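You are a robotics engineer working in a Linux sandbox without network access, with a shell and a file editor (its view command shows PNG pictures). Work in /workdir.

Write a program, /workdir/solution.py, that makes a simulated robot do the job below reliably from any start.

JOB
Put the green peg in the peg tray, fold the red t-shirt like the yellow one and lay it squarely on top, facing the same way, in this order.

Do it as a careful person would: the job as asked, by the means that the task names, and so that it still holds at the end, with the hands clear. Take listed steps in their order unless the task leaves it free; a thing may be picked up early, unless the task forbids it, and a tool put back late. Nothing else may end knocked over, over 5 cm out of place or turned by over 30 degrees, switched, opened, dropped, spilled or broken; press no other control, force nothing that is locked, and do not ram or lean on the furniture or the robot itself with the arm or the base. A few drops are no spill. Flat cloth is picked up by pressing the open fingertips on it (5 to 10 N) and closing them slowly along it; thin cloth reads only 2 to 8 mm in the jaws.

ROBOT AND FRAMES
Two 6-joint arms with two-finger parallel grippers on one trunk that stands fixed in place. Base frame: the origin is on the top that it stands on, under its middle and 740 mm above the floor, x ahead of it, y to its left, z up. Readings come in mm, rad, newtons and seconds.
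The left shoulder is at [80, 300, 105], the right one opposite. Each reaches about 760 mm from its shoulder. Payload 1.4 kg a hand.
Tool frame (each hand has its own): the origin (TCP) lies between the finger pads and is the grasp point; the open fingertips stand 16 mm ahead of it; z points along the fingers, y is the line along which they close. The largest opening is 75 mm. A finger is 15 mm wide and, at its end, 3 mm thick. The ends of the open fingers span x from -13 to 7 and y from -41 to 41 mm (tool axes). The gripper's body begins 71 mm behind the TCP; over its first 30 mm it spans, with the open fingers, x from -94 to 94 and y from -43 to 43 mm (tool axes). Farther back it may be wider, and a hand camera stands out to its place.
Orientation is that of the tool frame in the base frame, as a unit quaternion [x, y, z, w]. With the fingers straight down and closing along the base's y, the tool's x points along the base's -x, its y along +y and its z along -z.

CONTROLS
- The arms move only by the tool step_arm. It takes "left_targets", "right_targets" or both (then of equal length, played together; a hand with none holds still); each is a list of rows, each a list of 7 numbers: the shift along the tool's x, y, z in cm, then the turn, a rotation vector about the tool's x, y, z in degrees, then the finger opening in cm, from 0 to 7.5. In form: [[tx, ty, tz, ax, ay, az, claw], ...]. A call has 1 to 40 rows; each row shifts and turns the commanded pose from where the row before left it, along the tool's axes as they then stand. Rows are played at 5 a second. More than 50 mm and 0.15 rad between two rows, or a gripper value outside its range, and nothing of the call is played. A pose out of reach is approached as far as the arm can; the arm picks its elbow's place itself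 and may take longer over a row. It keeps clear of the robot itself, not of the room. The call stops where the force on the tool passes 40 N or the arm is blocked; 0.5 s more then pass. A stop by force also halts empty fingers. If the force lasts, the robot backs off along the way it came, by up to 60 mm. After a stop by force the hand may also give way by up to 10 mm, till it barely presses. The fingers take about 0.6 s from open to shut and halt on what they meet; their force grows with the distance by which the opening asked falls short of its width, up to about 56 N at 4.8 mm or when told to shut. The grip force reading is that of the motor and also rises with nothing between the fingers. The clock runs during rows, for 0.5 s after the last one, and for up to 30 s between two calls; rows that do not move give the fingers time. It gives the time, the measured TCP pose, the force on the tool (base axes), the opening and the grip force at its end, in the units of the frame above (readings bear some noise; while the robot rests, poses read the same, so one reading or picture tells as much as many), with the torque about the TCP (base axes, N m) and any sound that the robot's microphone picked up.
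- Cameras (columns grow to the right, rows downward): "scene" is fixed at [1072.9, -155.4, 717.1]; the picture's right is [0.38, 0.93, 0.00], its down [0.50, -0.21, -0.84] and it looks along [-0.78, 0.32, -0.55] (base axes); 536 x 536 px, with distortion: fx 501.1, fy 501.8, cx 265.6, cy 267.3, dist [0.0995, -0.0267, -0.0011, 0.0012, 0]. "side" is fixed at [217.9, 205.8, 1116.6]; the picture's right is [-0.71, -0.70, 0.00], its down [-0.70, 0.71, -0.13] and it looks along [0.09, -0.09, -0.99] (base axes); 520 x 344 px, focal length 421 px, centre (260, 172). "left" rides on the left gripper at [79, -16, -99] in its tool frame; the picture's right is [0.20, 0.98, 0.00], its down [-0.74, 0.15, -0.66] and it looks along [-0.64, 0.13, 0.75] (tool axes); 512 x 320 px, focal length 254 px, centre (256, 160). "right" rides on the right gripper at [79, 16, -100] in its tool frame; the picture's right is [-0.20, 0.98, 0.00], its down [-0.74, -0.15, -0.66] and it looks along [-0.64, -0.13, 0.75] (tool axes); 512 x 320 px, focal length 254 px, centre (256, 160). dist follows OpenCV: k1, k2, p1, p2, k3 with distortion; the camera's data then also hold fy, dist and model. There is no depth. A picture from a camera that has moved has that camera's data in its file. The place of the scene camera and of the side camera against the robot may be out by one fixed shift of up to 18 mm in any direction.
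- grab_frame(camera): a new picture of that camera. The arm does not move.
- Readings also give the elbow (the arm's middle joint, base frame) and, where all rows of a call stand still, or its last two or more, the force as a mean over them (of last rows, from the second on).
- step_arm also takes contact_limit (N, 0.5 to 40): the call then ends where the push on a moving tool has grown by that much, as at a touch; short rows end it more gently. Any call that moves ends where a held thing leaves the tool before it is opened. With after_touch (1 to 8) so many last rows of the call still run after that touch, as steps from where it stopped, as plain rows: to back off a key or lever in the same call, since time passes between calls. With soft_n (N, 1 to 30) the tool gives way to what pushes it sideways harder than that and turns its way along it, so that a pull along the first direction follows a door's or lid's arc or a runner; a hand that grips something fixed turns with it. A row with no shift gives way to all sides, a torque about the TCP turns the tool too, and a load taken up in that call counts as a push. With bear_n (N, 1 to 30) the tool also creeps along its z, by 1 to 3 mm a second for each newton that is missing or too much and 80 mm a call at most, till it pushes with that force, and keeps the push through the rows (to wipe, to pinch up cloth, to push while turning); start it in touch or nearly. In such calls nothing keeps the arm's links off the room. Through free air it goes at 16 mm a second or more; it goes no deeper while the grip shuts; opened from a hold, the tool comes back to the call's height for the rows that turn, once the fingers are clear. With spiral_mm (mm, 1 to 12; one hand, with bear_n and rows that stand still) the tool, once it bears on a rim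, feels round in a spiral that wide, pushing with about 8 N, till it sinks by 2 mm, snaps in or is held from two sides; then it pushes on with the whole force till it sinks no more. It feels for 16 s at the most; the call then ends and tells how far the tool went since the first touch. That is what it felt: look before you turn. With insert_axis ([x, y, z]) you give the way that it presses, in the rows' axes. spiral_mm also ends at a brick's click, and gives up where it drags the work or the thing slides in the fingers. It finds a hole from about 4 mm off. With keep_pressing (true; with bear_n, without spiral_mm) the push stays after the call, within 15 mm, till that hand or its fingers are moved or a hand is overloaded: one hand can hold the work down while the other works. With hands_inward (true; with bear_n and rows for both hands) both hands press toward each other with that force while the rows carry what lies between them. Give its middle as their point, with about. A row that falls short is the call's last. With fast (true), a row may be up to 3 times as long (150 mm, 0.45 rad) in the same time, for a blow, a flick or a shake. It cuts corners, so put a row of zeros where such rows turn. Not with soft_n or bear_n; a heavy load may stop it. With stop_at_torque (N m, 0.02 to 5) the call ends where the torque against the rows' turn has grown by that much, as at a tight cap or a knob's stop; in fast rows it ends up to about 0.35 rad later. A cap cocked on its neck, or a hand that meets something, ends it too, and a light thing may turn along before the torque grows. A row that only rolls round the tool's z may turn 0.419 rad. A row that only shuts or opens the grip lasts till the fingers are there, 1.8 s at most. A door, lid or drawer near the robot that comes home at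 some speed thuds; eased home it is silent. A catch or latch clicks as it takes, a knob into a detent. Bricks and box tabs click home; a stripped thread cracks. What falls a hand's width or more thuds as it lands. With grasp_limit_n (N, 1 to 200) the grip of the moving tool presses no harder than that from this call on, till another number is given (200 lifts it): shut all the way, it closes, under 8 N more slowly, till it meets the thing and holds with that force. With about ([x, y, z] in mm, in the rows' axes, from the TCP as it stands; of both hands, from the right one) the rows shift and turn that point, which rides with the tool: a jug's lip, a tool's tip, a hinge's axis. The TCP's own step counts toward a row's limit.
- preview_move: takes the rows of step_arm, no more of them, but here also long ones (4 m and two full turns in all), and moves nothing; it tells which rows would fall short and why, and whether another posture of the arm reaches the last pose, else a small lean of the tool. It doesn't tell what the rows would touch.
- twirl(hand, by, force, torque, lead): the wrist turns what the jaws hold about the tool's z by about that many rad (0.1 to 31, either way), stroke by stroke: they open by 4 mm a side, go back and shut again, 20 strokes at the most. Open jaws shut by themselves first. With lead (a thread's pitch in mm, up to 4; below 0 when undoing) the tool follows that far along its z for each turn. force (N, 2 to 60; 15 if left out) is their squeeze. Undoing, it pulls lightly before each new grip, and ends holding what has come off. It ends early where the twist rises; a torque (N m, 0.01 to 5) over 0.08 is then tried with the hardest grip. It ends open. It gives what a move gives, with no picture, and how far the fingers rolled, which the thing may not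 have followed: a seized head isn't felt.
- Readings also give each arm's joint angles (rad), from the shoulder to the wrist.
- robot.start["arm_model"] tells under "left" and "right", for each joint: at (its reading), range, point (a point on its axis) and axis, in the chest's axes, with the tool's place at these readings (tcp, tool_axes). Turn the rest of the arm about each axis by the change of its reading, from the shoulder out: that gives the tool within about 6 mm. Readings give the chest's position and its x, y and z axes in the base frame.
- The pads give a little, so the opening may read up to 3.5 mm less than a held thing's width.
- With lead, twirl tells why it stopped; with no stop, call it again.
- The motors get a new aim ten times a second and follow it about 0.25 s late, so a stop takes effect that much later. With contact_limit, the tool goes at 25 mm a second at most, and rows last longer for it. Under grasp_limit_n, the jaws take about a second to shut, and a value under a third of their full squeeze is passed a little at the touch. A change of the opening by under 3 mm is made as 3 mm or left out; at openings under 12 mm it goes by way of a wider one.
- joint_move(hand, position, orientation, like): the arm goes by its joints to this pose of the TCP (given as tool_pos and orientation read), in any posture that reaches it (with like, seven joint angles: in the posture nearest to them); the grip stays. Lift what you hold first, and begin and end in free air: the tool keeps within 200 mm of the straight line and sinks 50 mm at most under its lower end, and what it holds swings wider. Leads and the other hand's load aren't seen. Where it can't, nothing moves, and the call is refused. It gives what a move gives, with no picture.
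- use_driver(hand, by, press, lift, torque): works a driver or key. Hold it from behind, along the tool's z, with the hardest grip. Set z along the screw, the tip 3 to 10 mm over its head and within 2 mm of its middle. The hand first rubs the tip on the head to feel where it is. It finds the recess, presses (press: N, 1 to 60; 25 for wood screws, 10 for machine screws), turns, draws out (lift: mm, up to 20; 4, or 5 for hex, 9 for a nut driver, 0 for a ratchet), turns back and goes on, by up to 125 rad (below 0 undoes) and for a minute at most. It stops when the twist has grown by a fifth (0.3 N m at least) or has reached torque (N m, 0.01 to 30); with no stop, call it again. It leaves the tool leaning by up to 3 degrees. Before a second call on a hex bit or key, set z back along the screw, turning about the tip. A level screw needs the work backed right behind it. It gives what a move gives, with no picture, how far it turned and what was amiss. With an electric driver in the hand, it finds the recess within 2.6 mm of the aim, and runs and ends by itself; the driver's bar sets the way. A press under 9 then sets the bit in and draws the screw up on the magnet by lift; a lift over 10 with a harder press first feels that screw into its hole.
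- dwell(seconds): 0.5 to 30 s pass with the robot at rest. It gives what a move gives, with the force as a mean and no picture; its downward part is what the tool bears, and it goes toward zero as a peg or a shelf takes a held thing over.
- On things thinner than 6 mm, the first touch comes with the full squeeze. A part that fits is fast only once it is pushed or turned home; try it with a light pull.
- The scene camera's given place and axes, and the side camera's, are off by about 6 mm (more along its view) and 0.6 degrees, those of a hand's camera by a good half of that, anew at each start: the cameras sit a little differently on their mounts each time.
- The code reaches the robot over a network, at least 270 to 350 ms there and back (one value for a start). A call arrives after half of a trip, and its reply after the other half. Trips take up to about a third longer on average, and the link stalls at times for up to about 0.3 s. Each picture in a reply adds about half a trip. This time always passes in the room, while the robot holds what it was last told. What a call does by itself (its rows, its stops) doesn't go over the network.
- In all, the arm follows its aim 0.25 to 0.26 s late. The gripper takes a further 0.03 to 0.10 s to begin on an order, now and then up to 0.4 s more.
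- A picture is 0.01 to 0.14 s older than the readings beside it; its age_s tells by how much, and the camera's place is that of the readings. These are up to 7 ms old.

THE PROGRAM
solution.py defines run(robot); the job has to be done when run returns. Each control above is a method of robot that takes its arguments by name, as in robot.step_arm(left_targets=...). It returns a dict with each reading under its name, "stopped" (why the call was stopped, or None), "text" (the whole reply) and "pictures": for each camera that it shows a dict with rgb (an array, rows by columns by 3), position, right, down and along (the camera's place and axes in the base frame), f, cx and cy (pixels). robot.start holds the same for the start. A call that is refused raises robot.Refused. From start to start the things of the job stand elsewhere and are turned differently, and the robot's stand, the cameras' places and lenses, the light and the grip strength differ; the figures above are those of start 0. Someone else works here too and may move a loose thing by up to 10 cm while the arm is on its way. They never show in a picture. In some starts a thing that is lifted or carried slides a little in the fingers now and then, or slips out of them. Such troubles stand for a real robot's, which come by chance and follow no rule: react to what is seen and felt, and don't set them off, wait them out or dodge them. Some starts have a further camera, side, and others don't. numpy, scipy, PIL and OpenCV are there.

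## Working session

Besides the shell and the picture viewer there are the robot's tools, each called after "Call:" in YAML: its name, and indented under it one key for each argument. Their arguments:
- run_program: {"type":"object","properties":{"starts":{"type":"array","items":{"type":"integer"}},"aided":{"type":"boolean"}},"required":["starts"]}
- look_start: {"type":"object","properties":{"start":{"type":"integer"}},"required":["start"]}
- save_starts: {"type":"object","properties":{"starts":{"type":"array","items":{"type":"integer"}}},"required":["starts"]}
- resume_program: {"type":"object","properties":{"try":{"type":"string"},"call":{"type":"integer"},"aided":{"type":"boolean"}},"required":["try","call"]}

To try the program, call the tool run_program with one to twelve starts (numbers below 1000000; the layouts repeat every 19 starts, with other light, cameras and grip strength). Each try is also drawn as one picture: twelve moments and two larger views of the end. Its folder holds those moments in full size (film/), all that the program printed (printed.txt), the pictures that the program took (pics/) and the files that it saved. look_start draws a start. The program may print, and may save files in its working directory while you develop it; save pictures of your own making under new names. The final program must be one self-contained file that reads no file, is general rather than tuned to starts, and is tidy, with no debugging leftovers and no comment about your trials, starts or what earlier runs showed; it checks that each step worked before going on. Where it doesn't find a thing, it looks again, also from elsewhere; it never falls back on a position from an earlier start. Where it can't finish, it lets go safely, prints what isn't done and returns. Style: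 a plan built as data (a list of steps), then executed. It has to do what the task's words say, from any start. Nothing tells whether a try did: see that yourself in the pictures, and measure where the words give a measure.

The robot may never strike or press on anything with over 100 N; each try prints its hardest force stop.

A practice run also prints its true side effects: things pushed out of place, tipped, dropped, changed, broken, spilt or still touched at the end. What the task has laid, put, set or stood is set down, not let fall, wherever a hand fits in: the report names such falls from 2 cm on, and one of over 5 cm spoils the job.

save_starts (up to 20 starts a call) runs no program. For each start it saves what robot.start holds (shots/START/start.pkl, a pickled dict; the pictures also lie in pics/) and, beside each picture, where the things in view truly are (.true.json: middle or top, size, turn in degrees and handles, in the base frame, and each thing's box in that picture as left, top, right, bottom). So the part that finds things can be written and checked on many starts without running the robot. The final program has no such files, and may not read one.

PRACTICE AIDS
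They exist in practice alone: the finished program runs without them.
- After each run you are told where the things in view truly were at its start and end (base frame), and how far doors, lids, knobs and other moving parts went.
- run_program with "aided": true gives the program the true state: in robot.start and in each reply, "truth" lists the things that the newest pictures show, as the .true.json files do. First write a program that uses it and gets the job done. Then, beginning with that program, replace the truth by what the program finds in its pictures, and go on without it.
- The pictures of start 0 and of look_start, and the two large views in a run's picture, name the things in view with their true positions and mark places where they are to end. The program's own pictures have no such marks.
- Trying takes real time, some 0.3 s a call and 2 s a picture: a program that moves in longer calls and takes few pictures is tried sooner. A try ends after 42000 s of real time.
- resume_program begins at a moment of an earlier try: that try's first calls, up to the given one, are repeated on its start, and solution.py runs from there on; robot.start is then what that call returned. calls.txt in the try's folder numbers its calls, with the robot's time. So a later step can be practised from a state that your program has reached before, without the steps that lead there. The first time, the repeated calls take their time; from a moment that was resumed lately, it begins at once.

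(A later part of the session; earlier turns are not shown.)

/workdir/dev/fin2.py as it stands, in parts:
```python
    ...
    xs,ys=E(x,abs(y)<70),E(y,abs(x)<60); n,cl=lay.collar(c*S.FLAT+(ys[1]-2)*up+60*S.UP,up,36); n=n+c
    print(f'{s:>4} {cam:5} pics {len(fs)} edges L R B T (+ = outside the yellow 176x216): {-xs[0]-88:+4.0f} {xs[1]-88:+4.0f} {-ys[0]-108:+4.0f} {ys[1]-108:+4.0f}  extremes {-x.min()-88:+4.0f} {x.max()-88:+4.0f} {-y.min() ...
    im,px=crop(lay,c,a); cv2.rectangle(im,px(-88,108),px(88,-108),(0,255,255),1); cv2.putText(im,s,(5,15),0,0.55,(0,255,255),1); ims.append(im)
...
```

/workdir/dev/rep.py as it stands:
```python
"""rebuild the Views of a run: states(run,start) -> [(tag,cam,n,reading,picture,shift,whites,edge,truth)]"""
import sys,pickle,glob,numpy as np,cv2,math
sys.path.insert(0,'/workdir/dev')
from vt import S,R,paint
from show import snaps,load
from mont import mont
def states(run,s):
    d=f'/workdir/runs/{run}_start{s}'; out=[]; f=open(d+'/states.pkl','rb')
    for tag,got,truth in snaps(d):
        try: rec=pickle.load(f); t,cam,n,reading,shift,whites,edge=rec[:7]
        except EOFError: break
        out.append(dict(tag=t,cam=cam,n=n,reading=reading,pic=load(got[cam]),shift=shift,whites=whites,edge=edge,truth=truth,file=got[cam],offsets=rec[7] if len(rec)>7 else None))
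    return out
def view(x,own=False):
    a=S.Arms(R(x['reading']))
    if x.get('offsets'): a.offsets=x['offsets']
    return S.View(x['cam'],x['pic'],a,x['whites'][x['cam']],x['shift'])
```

View /workdir/dev/t063.png

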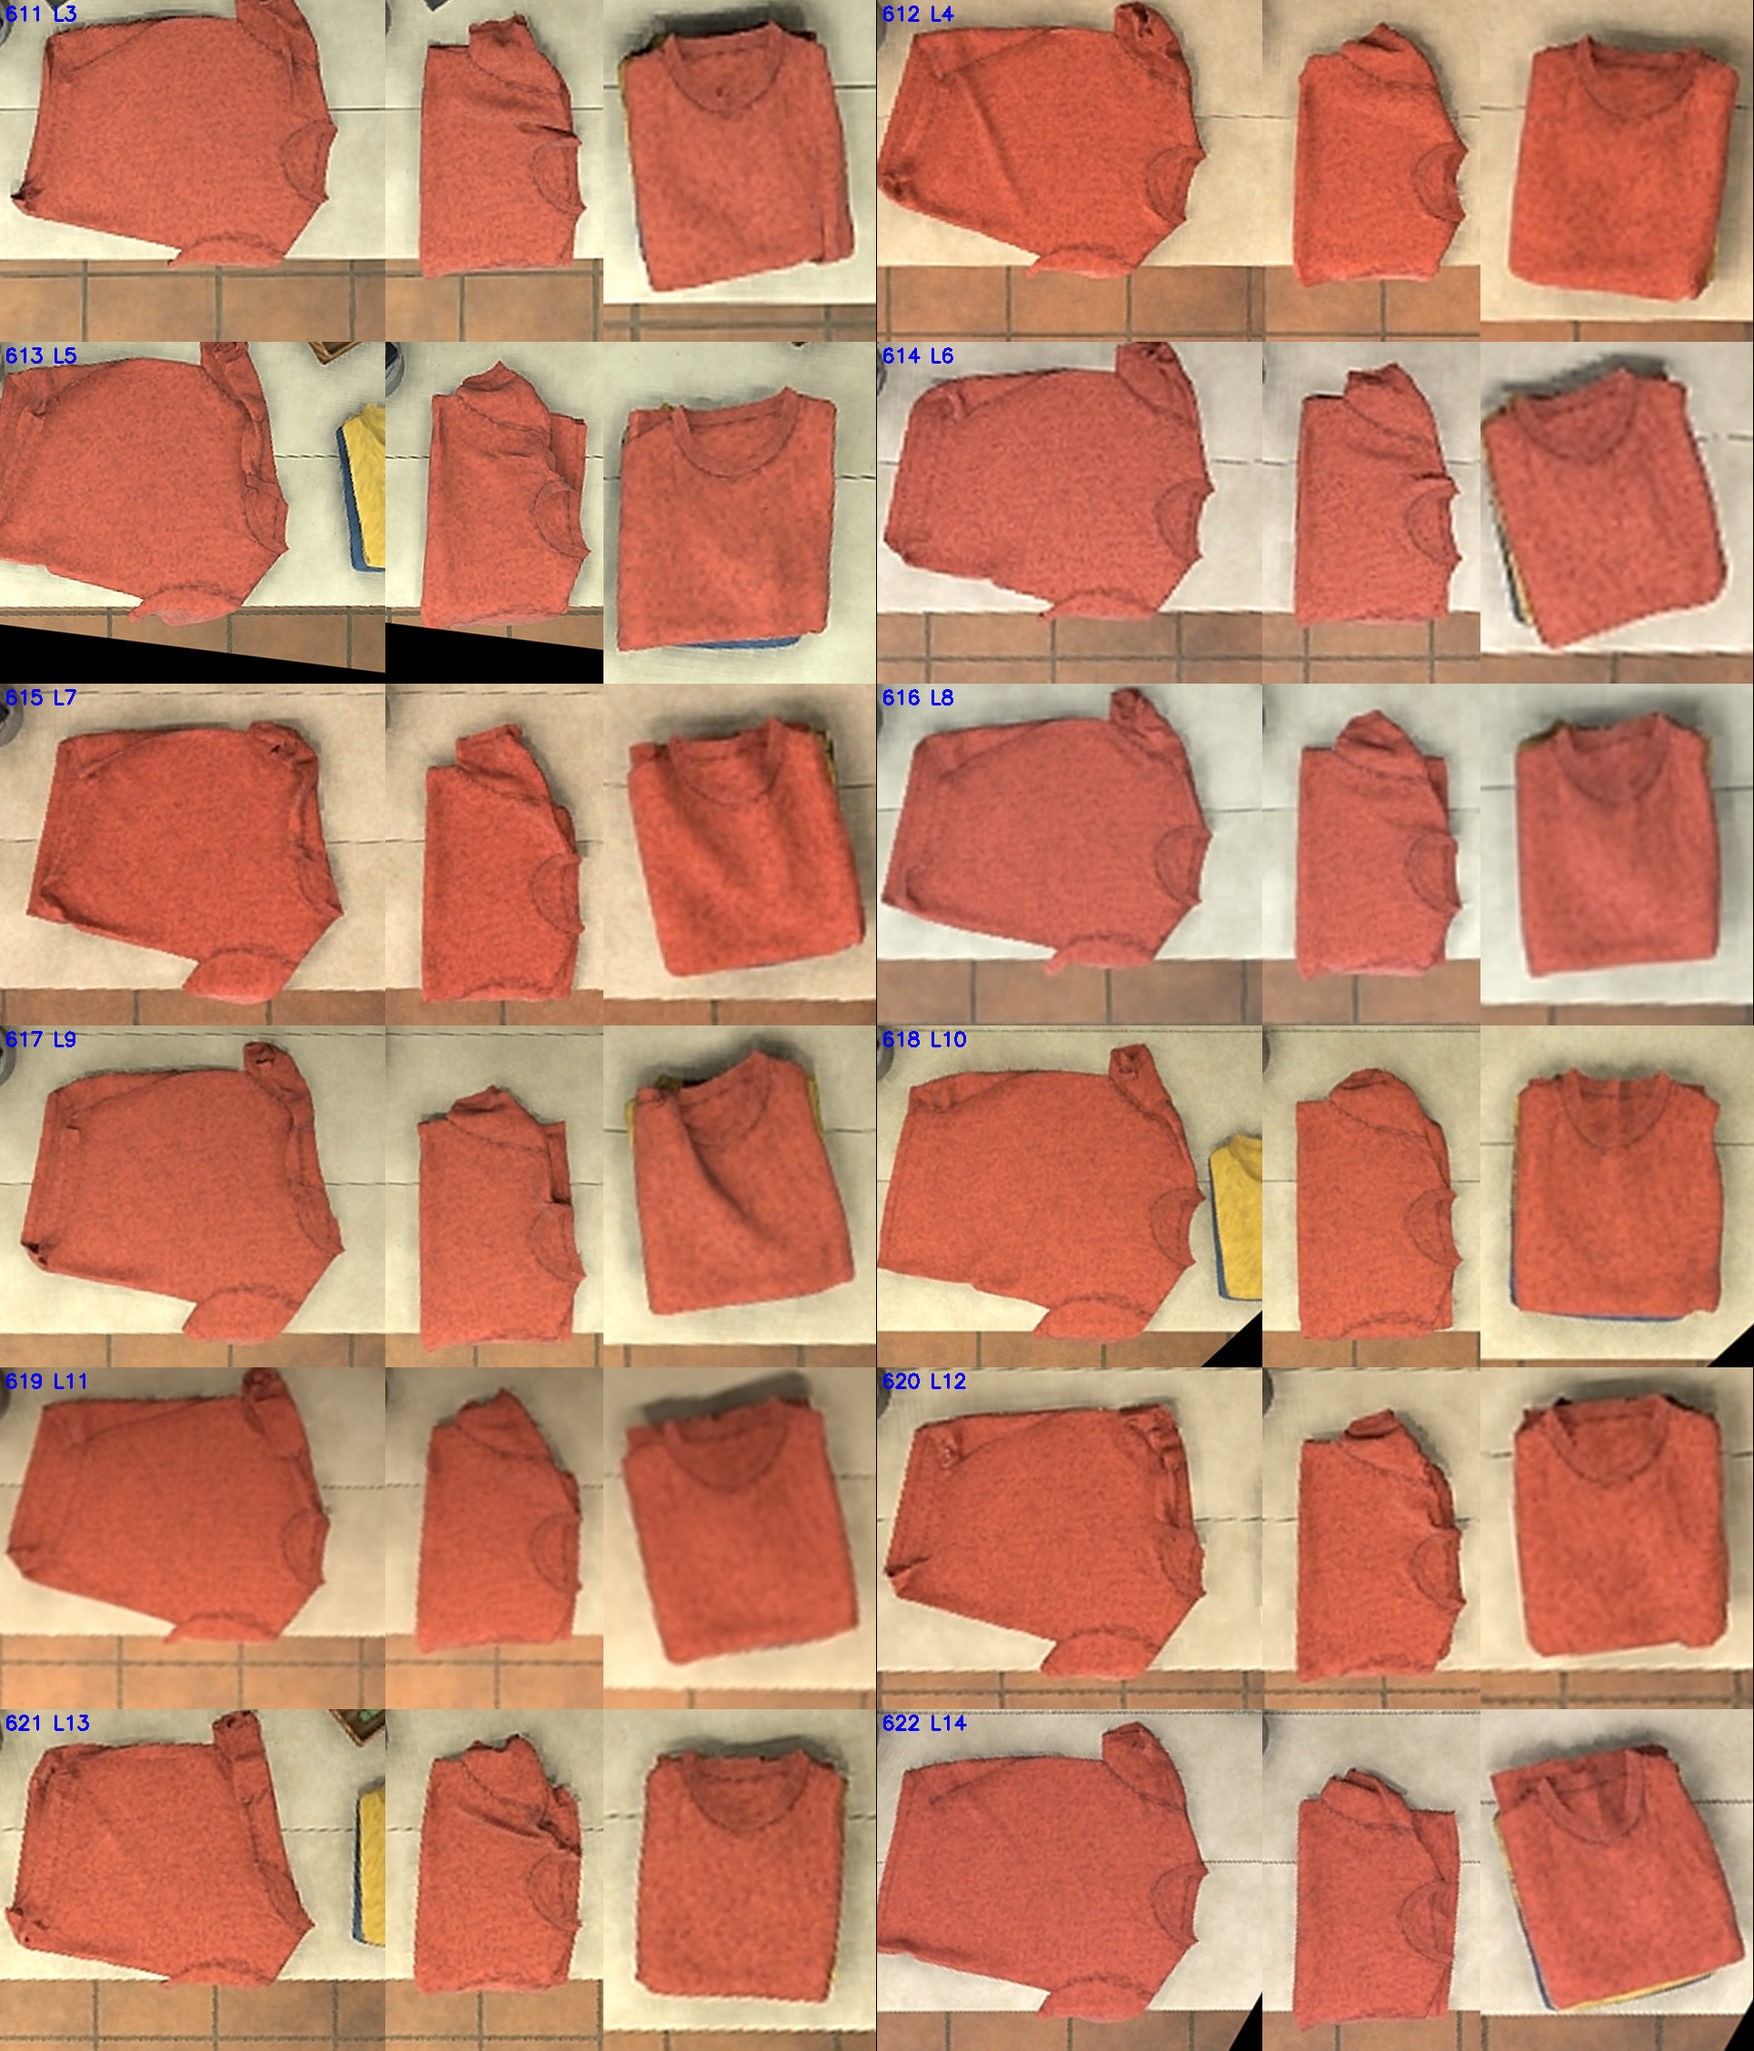

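View /workdir/dev/t062.png

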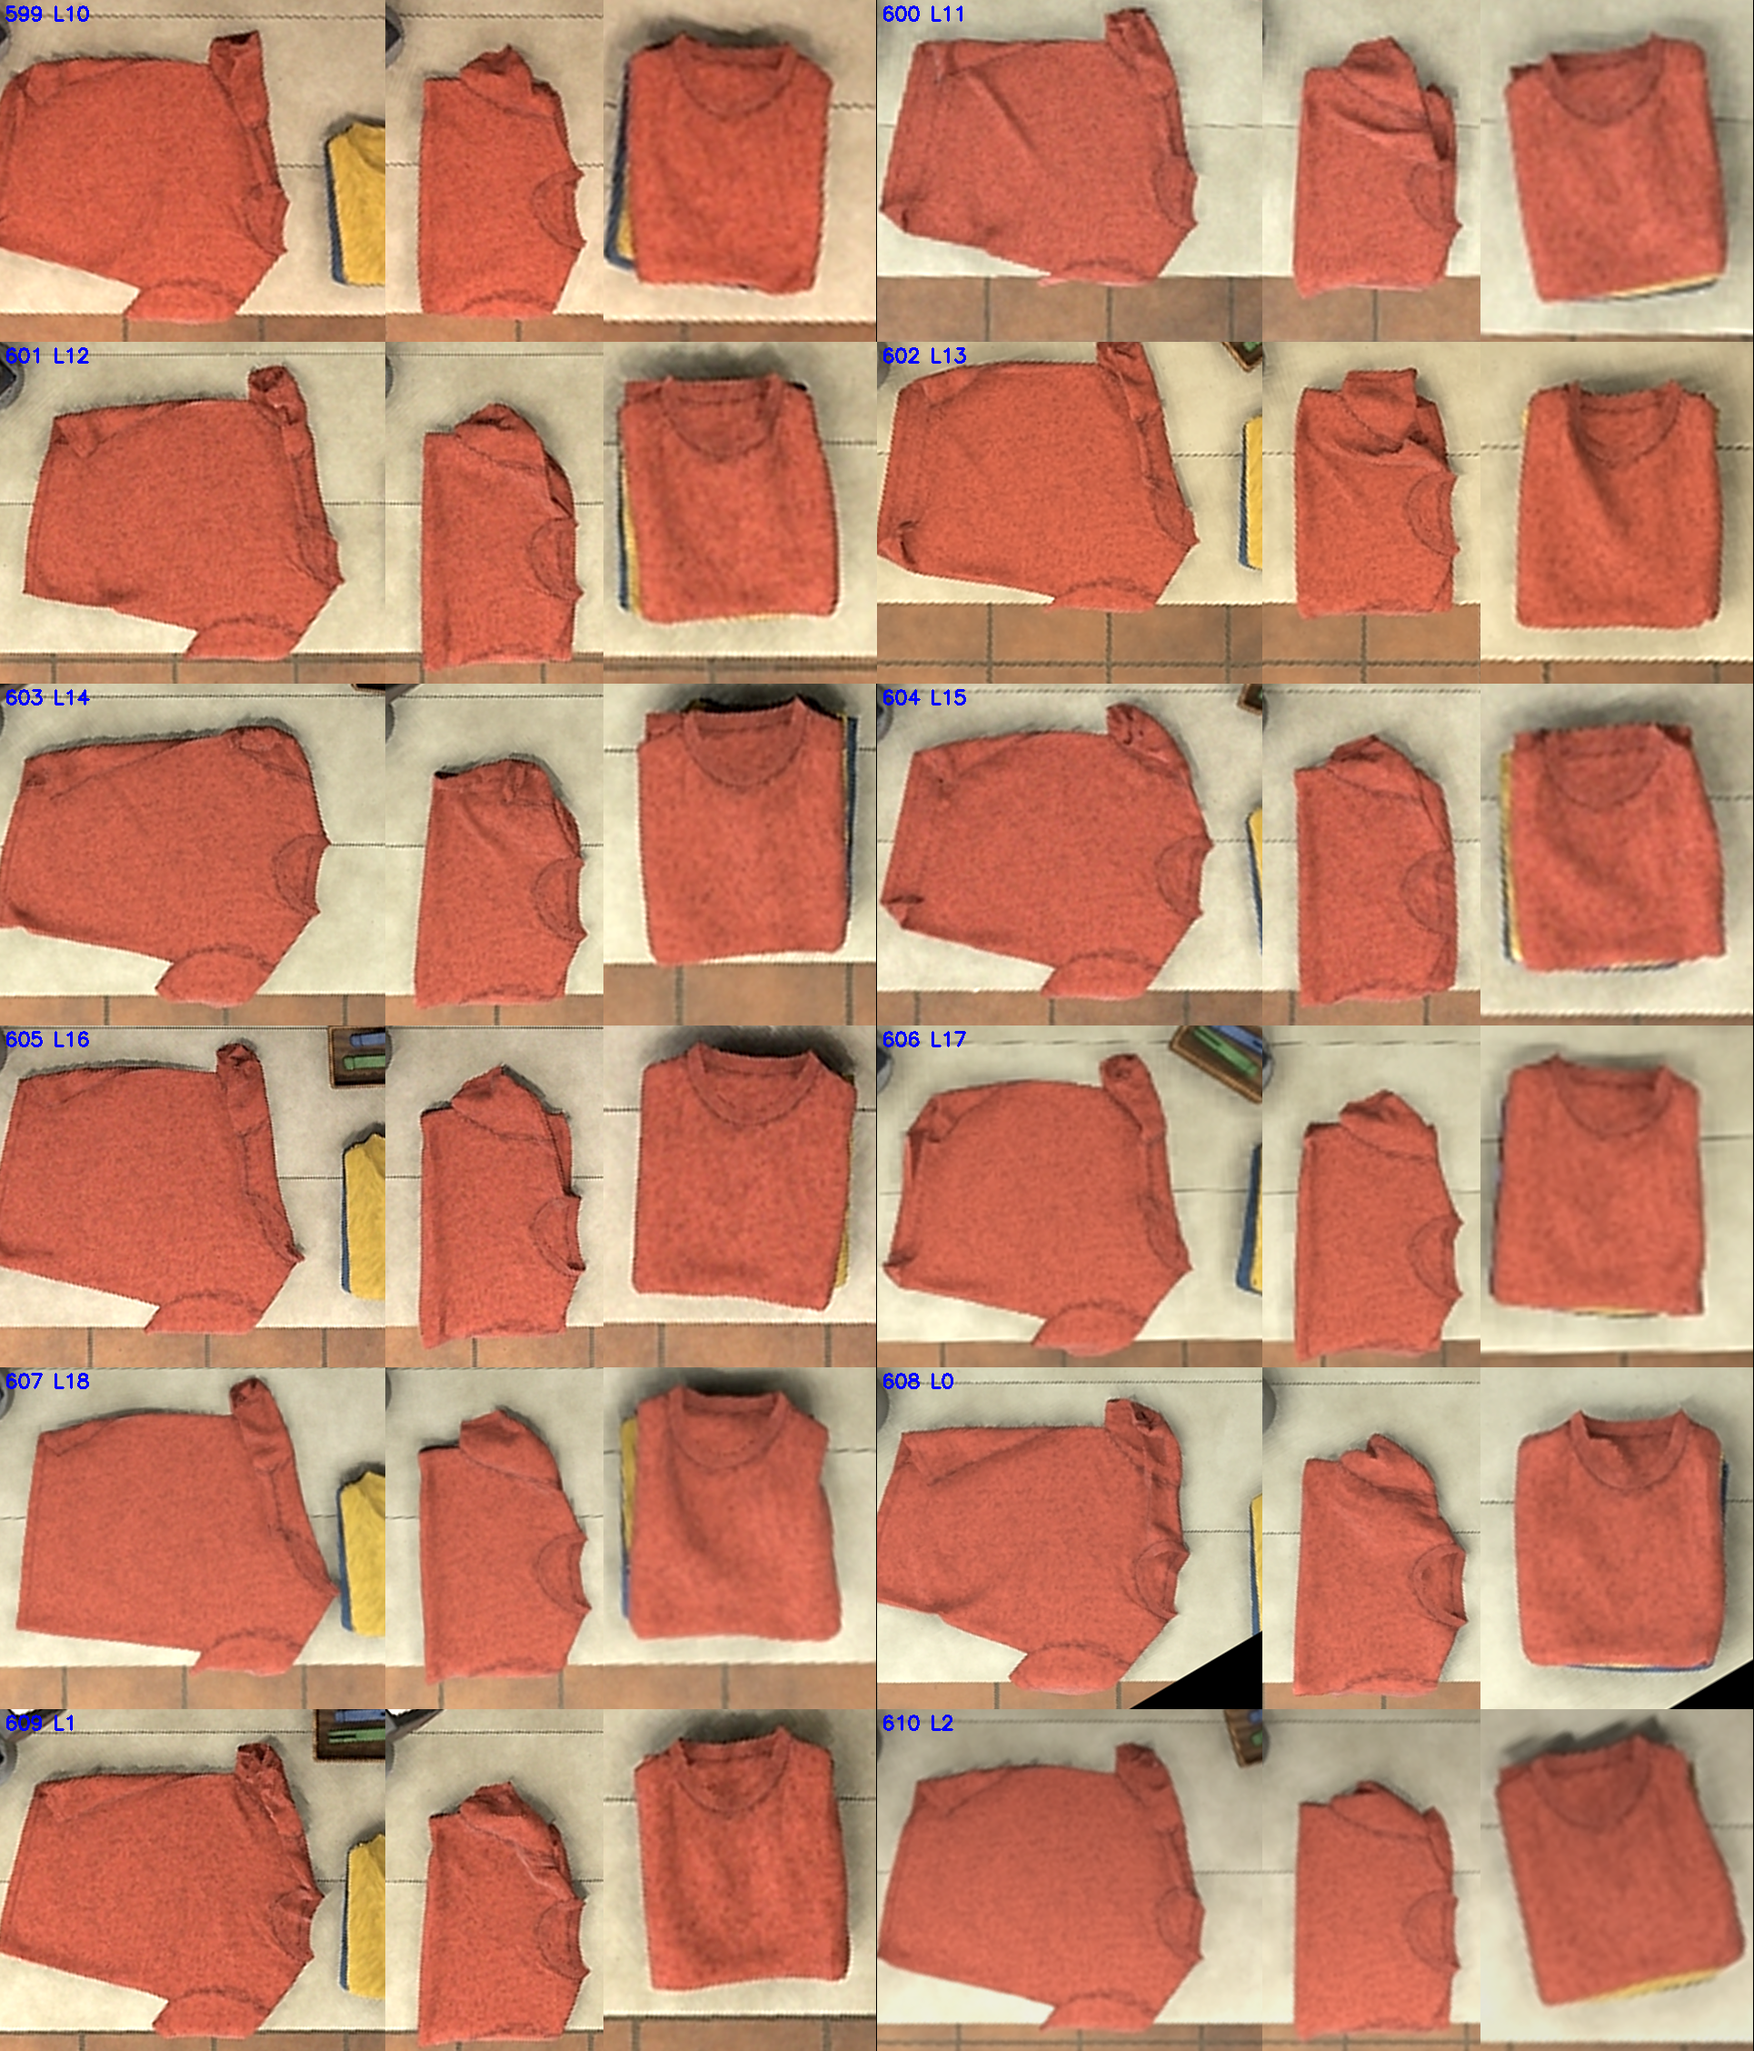

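```bash
cd /workdir; for r in 057 062 063; do python3 dev/fin2.py $r $(ls -d runs/${r}_start* | sed 's/.*start//' | grep -v 588) | sed 's/edges L R B T (+ = outside the yellow 176x216)://'; done; ls -ld --time-style=full-iso runs/063_start*/calls.txt | awk '{print $7,$9}'; cat runs/063_start617/calls.txt | cut -c1-150 | sed -n 108,140p
```

```text
 587 side  pics 59    +0   +8   +4   +8  extremes   +2  +11   +5  +13  size 189 234 collar  +0   +0 0.35 yaw 93
 589 side  pics 45    +5   +8   +0   +3  extremes   +6  +12   +2   +9  size 195 228 collar  +4   -0 0.40 yaw 92
 590 side  pics 43    +7   +5   -9   +6  extremes   +9   +8   -1  +14  size 193 229 collar  +4   +0 0.77 yaw 87
 591 side  pics 51    +2   +6   +2   +9  extremes   +6   +7  +15  +20  size 189 251 collar  +2   -0 0.84 yaw 95
 592 side  pics 53    +6   +6   +1   -1  extremes   +9  +11   +3   +5  size 197 224 collar  +6   +0 0.19 yaw 95
 593 side  pics 47   -10  +10   +2  +10  extremes   +0  +20  +14  +17  size 196 247 collar +22   -0 0.57 yaw 93
 594 side  pics 43    +4   +4   +6   +4  extremes   +6   +6   +7  +11  size 187 235 collar  -8   +0 0.64 yaw 91
 595 side  pics 53    +3  +12   +7   -1  extremes   +5  +16  +11   +5  size 198 232 collar +10   -0 0.32 yaw 98
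 596 side  pics 53   +16   -2   -1   +4  extremes  +18   +0   +3  +10  size 194 230 collar  -2   +0 0.75 yaw 103
 597 side  pics 55    -4  +16   -3   +2  extremes   -0  +19   +4   +9  size 195 229 collar  +0   +0 0.41 yaw 96
 598 side  pics 51    -2   +2   +2   +7  extremes   -1   +5   +4  +14  size 180 234 collar  -4   -0 0.37 yaw 94
 599 side  pics 47    +6   +1   +7   -1  extremes  +14   +7  +14   +5  size 197 235 collar -10   -0 0.52 yaw 82
 600 side  pics 53   +10   -1   -8  +10  extremes  +11   +0   -3  +15  size 187 228 collar  -8   +0 0.47 yaw 98
 601 side  pics 47    -5  +12   -3   +7  extremes   +3  +14   +0  +11  size 193 227 collar  +6   +0 0.44 yaw 94
 602 side  pics 43    +2   +5   +6   -4  extremes   +4   +7   +7   +3  size 187 226 collar  -6   +0 0.40 yaw 89
 603 side  pics 49   +18   -6  +15   -2  extremes  +20   -1  +23   +2  size 195 241 collar  -4   +0 0.65 yaw 95
 604 side  pics 52    -5  +16   -1   +5  extremes   -3  +19   +1   +7  size 191 223 collar  +0   +0 0.56 yaw 94
 605 side  pics 43   +20   -4   +2   +9  extremes  +24   +4  +12  +16  size 204 244 collar  -4   -0 0.78 yaw 90
 606 side  pics 60    +8   +2   -4  +10  extremes  +12   +6   -0  +16  size 194 232 collar  +2   +0 0.34 yaw 88
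 607 side  pics 41    -8  +10   +1   +5  extremes   -0  +19   +8  +13  size 194 236 collar  +2   +0 0.68 yaw 91
 608 side  pics 45   +12   +0   -2   +9  extremes  +14   +2   +4  +16  size 191 235 collar  +6   +0 0.59 yaw 92
 609 side  pics 49    +0   +7   +2   +5  extremes   +2  +10   +7  +13  size 187 236 collar  -4   -0 0.54 yaw 94
 610 side  pics 51    +2  +10  -12  +14  extremes   +4  +14   -5  +17  size 194 228 collar  -4   -0 0.30 yaw 102
 611 side  pics 53    +1  +15   +8   +1  extremes   +2  +18  +13   +4  size 196 233 collar  +6   -0 0.50 yaw 98
 612 side  pics 47   +14   -0   +8   +1  extremes  +18   +6  +12   +8  size 200 236 collar  +0   +0 0.57 yaw 87
 613 side  pics 43   +12   +8   +2   -4  extremes  +16  +12  +10  +11  size 204 237 collar  +2   +0 0.80 yaw 91
 614 side  pics 54    -1  +15  +11   -5  extremes   +1  +17  +18   +3  size 194 238 collar  +2   -0 0.49 yaw 102
 615 side  pics 51   +11   +1   +1   -0  extremes  +13   +3   +5   +6  size 192 227 collar  -2   +0 0.38 yaw 103
 616 side  pics 53    +3   +2   +9   -4  extremes   +4   +5  +14   +4  size 185 234 collar  +8   -0 0.25 yaw 93
 617 side  pics 51    +1   +1   +0   -4  extremes   +4   +9   +1  +10  size 189 228 collar -12   +0 0.35 yaw 98
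 618 side  pics 41    +0  +12   +0   +1  extremes   +2  +14   +2   +8  size 192 226 collar  -2   -0 0.50 yaw 90
 619 side  pics 53    +6   +4   -1   +5  extremes   +7   +7   +4   +8  size 190 227 collar  +4   -0 0.35 yaw 103
 620 side  pics 47    +8   +5  +13   +1  extremes   +9   +8  +16   +3  size 193 235 collar  -6   +0 0.48 yaw 93
 621 side  pics 43   +10   -2   +7   -2  extremes  +12   -0   +9   +5  size 188 230 collar  -4   +0 0.39 yaw 89
 622 side  pics 64    -2  +11  -10  +12  extremes   -1  +13   -5  +18  size 188 229 collar  +6   +0 0.18 yaw 106
00:00:00.000000000 runs/063_start611/calls.txt
00:00:00.000000000 runs/063_start612/calls.txt
00:00:00.000000000 runs/063_start613/calls.txt
00:00:00.000000000 runs/063_start614/calls.txt
00:00:00.000000000 runs/063_start615/calls.txt
00:00:00.000000000 runs/063_start616/calls.txt
00:00:00.000000000 runs/063_start617/calls.txt
00:00:00.000000000 runs/063_start618/calls.txt
00:00:00.000000000 runs/063_start619/calls.txt
00:00:00.000000000 runs/063_start620/calls.txt
00:00:00.000000000 runs/063_start621/calls.txt
00:00:00.000000000 runs/063_start622/calls.txt
108 240.2 s step_arm
109 242.8 s step_arm
110 248.3 s step_arm
111 248.6 s grab_frame
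112 255.9 s step_arm
113 258.4 s step_arm
114 259.8 s step_arm
115 261.5 s step_arm
116 263.1 s step_arm
117 264.8 s step_arm
118 266.4 s step_arm
119 268.1 s step_arm
120 269.8 s step_arm
121 271.2 s step_arm
122 272.7 s step_arm
123 275.0 s step_arm
124 281.1 s step_arm
125 281.4 s grab_frame
```

```bash
cd /workdir; cat src/dbg.py; cat dev/r21.py; cat dev/r52.py; cat src/mk.sh; cat src/run.py; ls dev/*.py | tr '\n' ' '; nproc
```

```text
# ======================= development only =======================
import builtins, time, traceback, pickle
np.set_printoptions(precision=1, suppress=True, linewidth=200)
def log(*a):
    with open('log.txt', 'a') as f: builtins.print(*a, file=f)
PEGS=[(252,-82),(206,-194),(263,-172),(315,-24),(235,-58),(181,-95),(191,-144),(225,153),(117,15),(317,-69),(196,-209),(171,18),(165,81),(273,-64),(156,-32),(247,-120),(233,-151),(59,-107),(191,6)]
DBG = dict(tag='', t0=time.time(), truth={}, n=0)
def layout(robot):
    if 'truth' not in robot.start: return 0
    p = [t for t in robot.start['truth'] if t['name'] == 'green peg'][0]['centre']
    return int(np.argmin([math.hypot(p[0] - a, p[1] - b) for a, b in PEGS]))
def wrap(cls, name, after=None, before=None):
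    inner = getattr(cls, name)
    def outer(self, *a, **k):
        if before: before(self, *a, **k)
        r = None
        try:
            r = inner(self, *a, **k); return r
        finally:
            if after: after(self, r, *a, **k)
    setattr(cls, name, outer)
def after_play(s, r, paths, **k):
    r = s.reading; DBG['n'] += 1
    extra = [l[:200] for l in r['text'].split('\n') if l and not l.startswith(('left_', 'right_', 'chest', 'clock', 'left joints', 'right joints'))]
    log(f"[{r['clock']:.1f}s real {time.time()-DBG['t0']:.0f}] {DBG['tag']} rows {len(next(iter(paths.values())))}", (r['stopped'] or '')[:150], extra or '')
def after_move(s, r, legs, **k):
    for h, q in legs[-1].postures[-1].items():
        p, R = s.pose(h); p1, R1 = pose_of(h, q)
        log('    ', h, 'at', p, 'err', p - p1, 'jerr', np.degrees(joints_for(h, p, R) - q), 'tilt', round(math.degrees(math.acos(min(1, -R[2, 2])))), 'open', s.opening(h), 'F', np.array(s.reading[h + '_wrist_force']))
wrap(Arms, 'play', after_play); wrap(Arms, 'move', after_move)
def tt(p): return (TO_TABLE @ p).round().astype(int).tolist()
def grab(self, camera):
    shift = self.offset * (camera == self.fixed[0])
    r = self.robot.grab_frame(camera=camera); DBG['n'] += 1
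    for t in r.get('truth', []):
        if 'centre' in t: DBG['truth'][t['name']] = t
    t = DBG['truth'].get('red t-shirt')
    if t and camera == self.fixed[0]:
        log('   truth', [tt(p) for p in t['own_corners']], 'neck', tt(t['neck']), 'open', t['lies_open'], 'top', t['top_z'])
    with open('snaps.txt', 'a') as f: builtins.print(repr((DBG['tag'], (camera,), DBG['truth'])), file=f)
    with open('states.pkl', 'ab') as f: pickle.dump((DBG['tag'], camera, DBG['n'], {k: v for k, v in self.arms.reading.items() if k != 'pictures'}, shift, self.whites, self.edge, self.arms.offsets), f)
    view = View(camera, r['pictures'][camera], self.arms, self.whites[camera], shift); self.whites[camera] = view.white
    return view
Bench.grab = grab
wrap(Bench, 'miss', lambda s, r, hand, view, point, *a: log('   miss', hand, point, '->', r))
wrap(Bench, 'find_box', lambda s, r, c, *a: log('   box', c, r))
wrap(Bench, 'find_again', lambda s, r, v, c, box, *a: log('   again', c, r and (r.centre - box.centre, round(math.degrees(r.angle - box.angle)))))
wrap(Bench, 'look', lambda s, r, *a: s.grab('side') if s.fixed[0] == 'scene' else s.grab('scene') if DBG['tag'] in DBG.get('scene', ()) else None)
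wrap(Arms, 'true_up', lambda s, r, hand, twist: log('   wrist', hand, np.degrees(s.offsets[hand][3:])))
wrap(Bench, 'blindness', lambda s, r, c: log('   blind', c, round(r, 3)))
wrap(Bench, 'pinch', lambda s, r, *a: log('   pinched', [s.arms.opening(h) for h in s.pinches], 'deeper', [round(length(d)) for d in s.deeper.values()]), lambda s, *a: log('   pinch', {h: (p.point, round(math.degrees(bearing(p.closing)))) for h, p in s.pinches.items()}, 'misses', s.misses))
wrap(Job, 'find_pile', lambda s, r: s.pile and log('   pile', s.pile.centre, round(math.degrees(s.pile.angle)), 'true', [(tt(DBG['truth'][n]['centre']), DBG['truth'][n]['yaw'] + 45) for n in ('folded yellow t-shirt', 'folded blue t-shirt') if n in DBG['truth']]))
wrap(View, 'collar', lambda s, r, near, *a: log('   collar', near, '->', r))
wrap(Job, 'lie', lambda s, r: r and log('   lie', round(r.length), round(math.degrees(bearing(r.up))), r.neck))
wrap(Job, 'misses_at_pile', lambda s, r, *a: log('   there', r))
def before_release(s, *a):
    if DBG['tag'] == 'lay_on_pile':
        F = turned(s.pile.angle - math.pi / 2)
        log('   RELEASE', {h: ((s.arms.pose(h)[0] - s.misses[h] - s.pile.centre * FLAT) @ F).round().tolist() for h in HANDS}, [s.arms.opening(h) for h in HANDS])
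wrap(Bench, 'release', None, before_release)
def logged(step):
    def guard(f, what):
        def inner(job):
            DBG['tag'] = step.act.__name__
            if what == 'act': log('==', DBG['tag'], 'call', DBG['n'])
            try: r = f(job)
            except Setback as e: log('   SETBACK', what, e); raise
            except Exception: log('   SETBACK', traceback.format_exc()); raise
            if what == 'done': log('   done?', DBG['tag'], r)
            return r
        return inner
    return guard(step.act, 'act'), guard(step.done, 'done')
_new = {step.act: logged(step) for step in PLAN}
PLAN = [Step(s.words, *_new[s.act], s.needs and _new[s.needs][0]) for s in PLAN]
DBG['tag'] = 'put_peg'
def after_through(s, r, posture, stations, idle=None):
    if idle is not None: return
    for q, st in zip(r[0], stations):
        for h in q:
            e = length(pose_of(h, q[h])[0] - st[h].tip)
            if e > 2: log('   SHORT', DBG['tag'], h, st[h].tip, round(e))
    ws = [(q['left'], st['left'].wishes[3]) for q, st in zip(r[0], stations) if 'left' in st and len(st['left'].wishes) > 3]
    if ws: log('   hinge off/tilt', [(round(math.degrees(math.acos(min(1, pose_of('left', q)[1] @ w[0] @ w[1])))), round(math.degrees(math.acos(-pose_of('left', q)[1][2, 2])))) for q, w in ws])
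def after_stance(s, r, pinches, *a, **k):
    for h, q in r[0].items():
        R = pose_of(h, q)[1]; tilt = math.degrees(math.acos(min(1, -R[2, 2]))); off = math.degrees(math.acos(min(1, R[:, 1] @ r[1][h].closing))); slant = math.degrees(math.asin(R[2, 1]))
        if tilt > 30 or off > 10 or abs(slant) > 2: log('   STANCE', DBG['tag'], h, pinches[h].point, 'tilt', round(tilt), 'off', round(off), 'slant', round(slant, 1))
wrap(Arms, 'through', after_through); wrap(Bench, 'stance', after_stance)
def run(robot):
    n = layout(robot); job = Job(robot)
    DBG['scene']=('lay_on_pile','return_pile')
    def slabs(s, r, *a):
        T = {t['name']: t for t in robot.grab_frame(camera='side')['truth'] if 'centre' in t}
        with open('snaps.txt', 'a') as f: builtins.print(repr(('slab', ('side',), {})), file=f)
        with open('states.pkl', 'ab') as f: pickle.dump(('slab', 'side', DBG['n'], {k: v for k, v in s.arms.reading.items() if k != 'pictures'}, s.offset, s.whites, s.edge), f)
        DBG['n'] += 1; DBG['truth'].update(T)
        log('   SLAB', [(n[7:-8], tt(T[n]['centre']), T[n]['yaw'] + 45) for n in ('folded yellow t-shirt', 'folded blue t-shirt') if n in T])
    if 'truth' in robot.start and hasattr(robot, 'twirl'):
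        wrap(Job, 'draw_pile', slabs); wrap(Job, 'push_pile', slabs)
        wrap(Bench, 'touch', None, lambda s, posture, *a: log('   touch', {h: pose_of(h, q)[0] for h, q in posture.items()}))
    log('VARIANT',n,job.fixed); execute(job)
def run(robot):
    job = Job(robot)
    def shot(s, r, paths, **k):
        if DBG['tag'] == 'open_heap' and job.taken:
            job.grab('scene'); t = DBG['truth']['red t-shirt']
            log('TRIAL', [(s.pose(h)[0].round().astype(int).tolist(), s.opening(h)) for h in HANDS], 'hem', [tt(p) for p in t['own_corners'][:2]], 'sleeves', [tt(p) for p in t['own_corners'][2:]], 'neck', tt(t['neck']))
    wrap(Arms, 'play', shot)
    del PLAN[3:]
    execute(job)
    t = DBG['truth']['red t-shirt']
    log('TRIAL end hem', [tt(p) for p in t['own_corners'][:2]], 'sleeves', [tt(p) for p in t['own_corners'][2:]], 'open', t['lies_open'], 'area', round(cv2.contourArea(np.float32(job.cloth()[:, :2]))))
#!/bin/sh
cd /workdir; cat src/[0-9]_*.py "$@" > solution.py


def run(robot):
    execute(Job(robot))
dev/along.py dev/base.py dev/blue.py dev/bstats.py dev/cfg.py dev/chk1.py dev/col.py dev/colv.py dev/cues.py dev/e1.py dev/e2.py dev/e3.py dev/e32.py dev/e33.py dev/e34.py dev/e35.py dev/e36.py dev/e37.py dev/e38.py dev/e39.py dev/e4.py dev/ed.py dev/endv.py dev/facing.py dev/fake.py dev/fake2.py dev/fake3.py dev/fin.py dev/fin2.py dev/fit2.py dev/fit3.py dev/fit4.py dev/fitcol.py dev/fitj.py dev/hang.py dev/kin.py dev/last.py dev/laypath.py dev/laypinch.py dev/linetab.py dev/lp2.py dev/lpinch.py dev/misstab.py dev/mont.py dev/mot0.py dev/opt0.py dev/ortho.py dev/pinchstats.py dev/pre.py dev/r10.py dev/r11.py dev/r12.py dev/r13.py dev/r14.py dev/r15.py dev/r16.py dev/r17.py dev/r19.py dev/r20.py dev/r21.py dev/r23.py dev/r25.py dev/r27.py dev/r28.py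 dev/r29.py dev/r31.py dev/r33.py dev/r35.py dev/r36.py dev/r37.py dev/r38.py dev/r39.py dev/r39a.py dev/r39b.py dev/r44.py dev/r46.py dev/r47.py dev/r48.py dev/r49.py dev/r50.py dev/r51.py dev/r52.py dev/r53.py dev/rep.py dev/resume.py dev/s1.py dev/seq.py dev/seq2.py dev/show.py dev/slip.py dev/sol_019.py dev/solution_042.py dev/solution_043.py dev/solution_057.py dev/solution_062.py dev/t1.py dev/t10.py dev/t11.py dev/t12.py dev/t13.py dev/t14.py dev/t15.py dev/t16.py dev/t17.py dev/t18.py dev/t19.py dev/t2.py dev/t20.py dev/t21.py dev/t22.py dev/t23.py dev/t24.py dev/t25.py dev/t26.py dev/t27.py dev/t28.py dev/t29.py dev/t3.py dev/t30.py dev/t31.py dev/t33.py dev/t34.py dev/t35.py dev/t38.py dev/t39.py dev/t4.py dev/t5.py dev/t50.py dev/t51.py dev/t52.py dev/t53.py dev/t54.py dev/t55.py dev/t6.py dev/t7.py dev/t8.py dev/t9.py dev/tilt.py dev/tilt2.py dev/tilt3.py dev/tilt4.py dev/tips.py dev/tr.py dev/tr2.py dev/tri.py dev/vt.py 2
```

```bash
cd /workdir; cat runs/063_start622/printed.txt; cat dev/resume.py; python3 dev/fin2.py 063 617 622 615 >/dev/null; cp dev/o0.png dev/f.png; python3 - <<'EOF'
import cv2
im=cv2.imread('/workdir/dev/f.png'); cv2.imwrite('/workdir/dev/f.png',cv2.resize(im,None,fx=1.3,fy=1.3,interpolation=cv2.INTER_CUBIC))
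EOF
paste <(sed -n 1,200p runs/063_start617/calls.txt | awk '{printf "%s:%s%s ",$1,$2,($4=="grab_frame"?"G":"")}') ; echo; awk '{printf "%s:%s%s ",$1,$2,($4=="grab_frame"?"G":"")}' runs/063_start622/calls.txt; ls runs/063_start622/pics | grep png | tr '\n' ' '
```

```text
Not done: fold its sides and lay it squarely on the pile (the t-shirt lies neither halved on the table nor squarely on the pile).


class Resumed:
    """a robot whose start has all the pictures"""
    def __init__(s, robot):
        s.__dict__['r'] = robot; pics = {}
        for c in ('scene', 'side', 'left', 'right'):
            rep = robot.grab_frame(camera=c); pics[c] = rep['pictures'][c]
        s.__dict__['start'] = dict(robot.dwell(seconds=0.5), pictures=pics)
    def __getattr__(s, n): return getattr(s.r, n)
1:5.7 2:6.0G 3:6.6G 4:13.3 5:13.6G 6:14.2G 7:14.7G 8:21.0 9:21.3G 10:23.2 11:24.5 12:24.8G 13:28.4 14:33.1 15:33.4G 16:35.4 17:36.9 18:38.1 19:41.0 20:44.0 21:44.4G 22:51.7 23:52.1G 24:52.6G 25:54.1 26:55.4 27:58.6 28:61.7 29:64.6 30:67.4 31:69.5 32:75.4 33:75.7G 34:81.4 35:81.8G 36:82.3G 37:83.8 38:87.1 39:90.7 40:94.1 41:97.3 42:99.6 43:105.8 44:106.1G 45:112.7 46:113.0G 47:113.5G 48:115.2 49:118.4 50:121.5 51:125.1 52:127.2 53:132.7 54:133.1G 55:138.2 56:142.3 57:144.7 58:145.1G 59:145.6G 60:148.5 61:148.8G 62:149.4G 63:152.7 64:153.0G 65:153.5G 66:156.4 67:156.8G 68:157.3G 69:160.0 70:160.3G 71:160.9G 72:163.6 73:163.9G 74:164.5G 75:167.4 76:167.7G 77:168.3G 78:171.3 79:171.6G 80:172.2G 81:174.9 82:175.2G 83:175.8G 84:178.6 85:178.9G 86:179.5G 87:182.2 88:182.5G 89:183.1G 90:185.8 91:189.8 92:190.1G 93:197.0 94:201.1 95:201.4G 96:202.0G 97:208.3 98:215.5 99:215.9G 100:216.4G 101:219.0 102:220.8 103:224.4 104:228.3 105:231.0 106:233.6 107:237.1 108:240.2 109:242.8 110:248.3 111:248.6G 112:255.9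 113:258.4 114:259.8 115:261.5 116:263.1 117:264.8 118:266.4 119:268.1 120:269.8 121:271.2 122:272.7 123:275.0 124:281.1 125:281.4G 

1:5.7 2:6.0G 3:6.5G 4:13.3 5:13.6G 6:14.1G 7:14.6G 8:18.5 9:18.9G 10:22.1 11:22.4G 12:25.2 13:25.6G 14:30.6 15:30.9G 16:31.3G 17:37.8 18:38.1G 19:39.7 20:41.0 21:41.2G 22:45.4 23:50.1 24:50.4G 25:52.3 26:53.7 27:54.9 28:57.7 29:60.4 30:60.6G 31:64.6 32:65.0G 33:68.2 34:68.5G 35:71.3 36:71.7G 37:76.5 38:76.7G 39:77.2G 40:85.6 41:85.9G 42:86.3G 43:88.1 44:89.5 45:92.6 46:95.7 47:98.6 48:101.2 49:103.2 50:109.0 51:109.3G 52:114.8 53:115.1G 54:115.6G 55:117.0 56:118.3 57:121.8 58:125.2 59:128.4 60:131.6 61:133.8 62:140.0 63:140.3G 64:146.7 65:147.0G 66:147.5G 67:148.9 68:151.8 69:155.1 70:158.6 71:160.8 72:165.8 73:166.1G 74:170.0 75:170.3G 76:173.5 77:173.8G 78:176.6 79:176.9G 80:181.7 81:182.0G 82:182.4G 83:187.5 84:191.5 85:194.0 86:194.2G 87:194.7G 88:197.4 89:197.7G 90:198.1G 91:200.8 92:201.1G 93:201.6G 94:204.2 95:204.5G 96:205.0G 97:207.6 98:207.9G 99:208.4G 100:211.1 101:211.4G 102:211.9G 103:214.6 104:214.9G 105:215.4G 106:218.0 107:218.3G 108:218.8G 109:221.4 110:221.7G 111:222.2G 112:224.8 113:225.1G 114:225.5G 115:227.9 116:232.0 117:232.3G 118:239.3 119:242.9 120:243.2G 121:243.7G 122:249.9 123:256.7 124:257.0G 125:257.5G 126:259.7 127:261.1 128:264.5 129:267.4 130:270.1 131:272.6 132:276.0 133:279.2 134:281.6 135:287.1 136:287.3G 137:294.6 138:297.1 139:298.3 140:299.9 141:301.5 142:303.0 143:304.6 144:306.2 145:307.8 146:309.4 147:310.8 148:313.1 149:318.9 150:319.2G 000_left.png 000_right.png 000_scene.png 000_side.png 003_left.png 004_right.png 007_side.png 008_scene.png 009_side.png 011_left.png 014_left.png 016_left.png 019_side.png 020_scene.png 023_left.png 026_left.png 030_left.png 038_side.png 041_left.png 043_left.png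 046_left.png 049_side.png 050_scene.png 053_right.png 054_left.png 066_side.png 069_right.png 070_left.png 082_side.png 084_left.png 085_right.png 094_side.png 097_left.png 099_left.png 101_left.png 104_side.png 105_scene.png 110_side.png 111_scene.png 113_side.png 114_scene.png 116_side.png 117_scene.png 119_side.png 120_scene.png 122_side.png 123_scene.png 125_side.png 126_scene.png 128_side.png 129_scene.png 131_side.png 132_scene.png 134_side.png 135_scene.png 137_side.png 138_scene.png 141_side.png 145_left.png 146_right.png 150_right.png 151_left.png 164_side.png 179_side.png 
```

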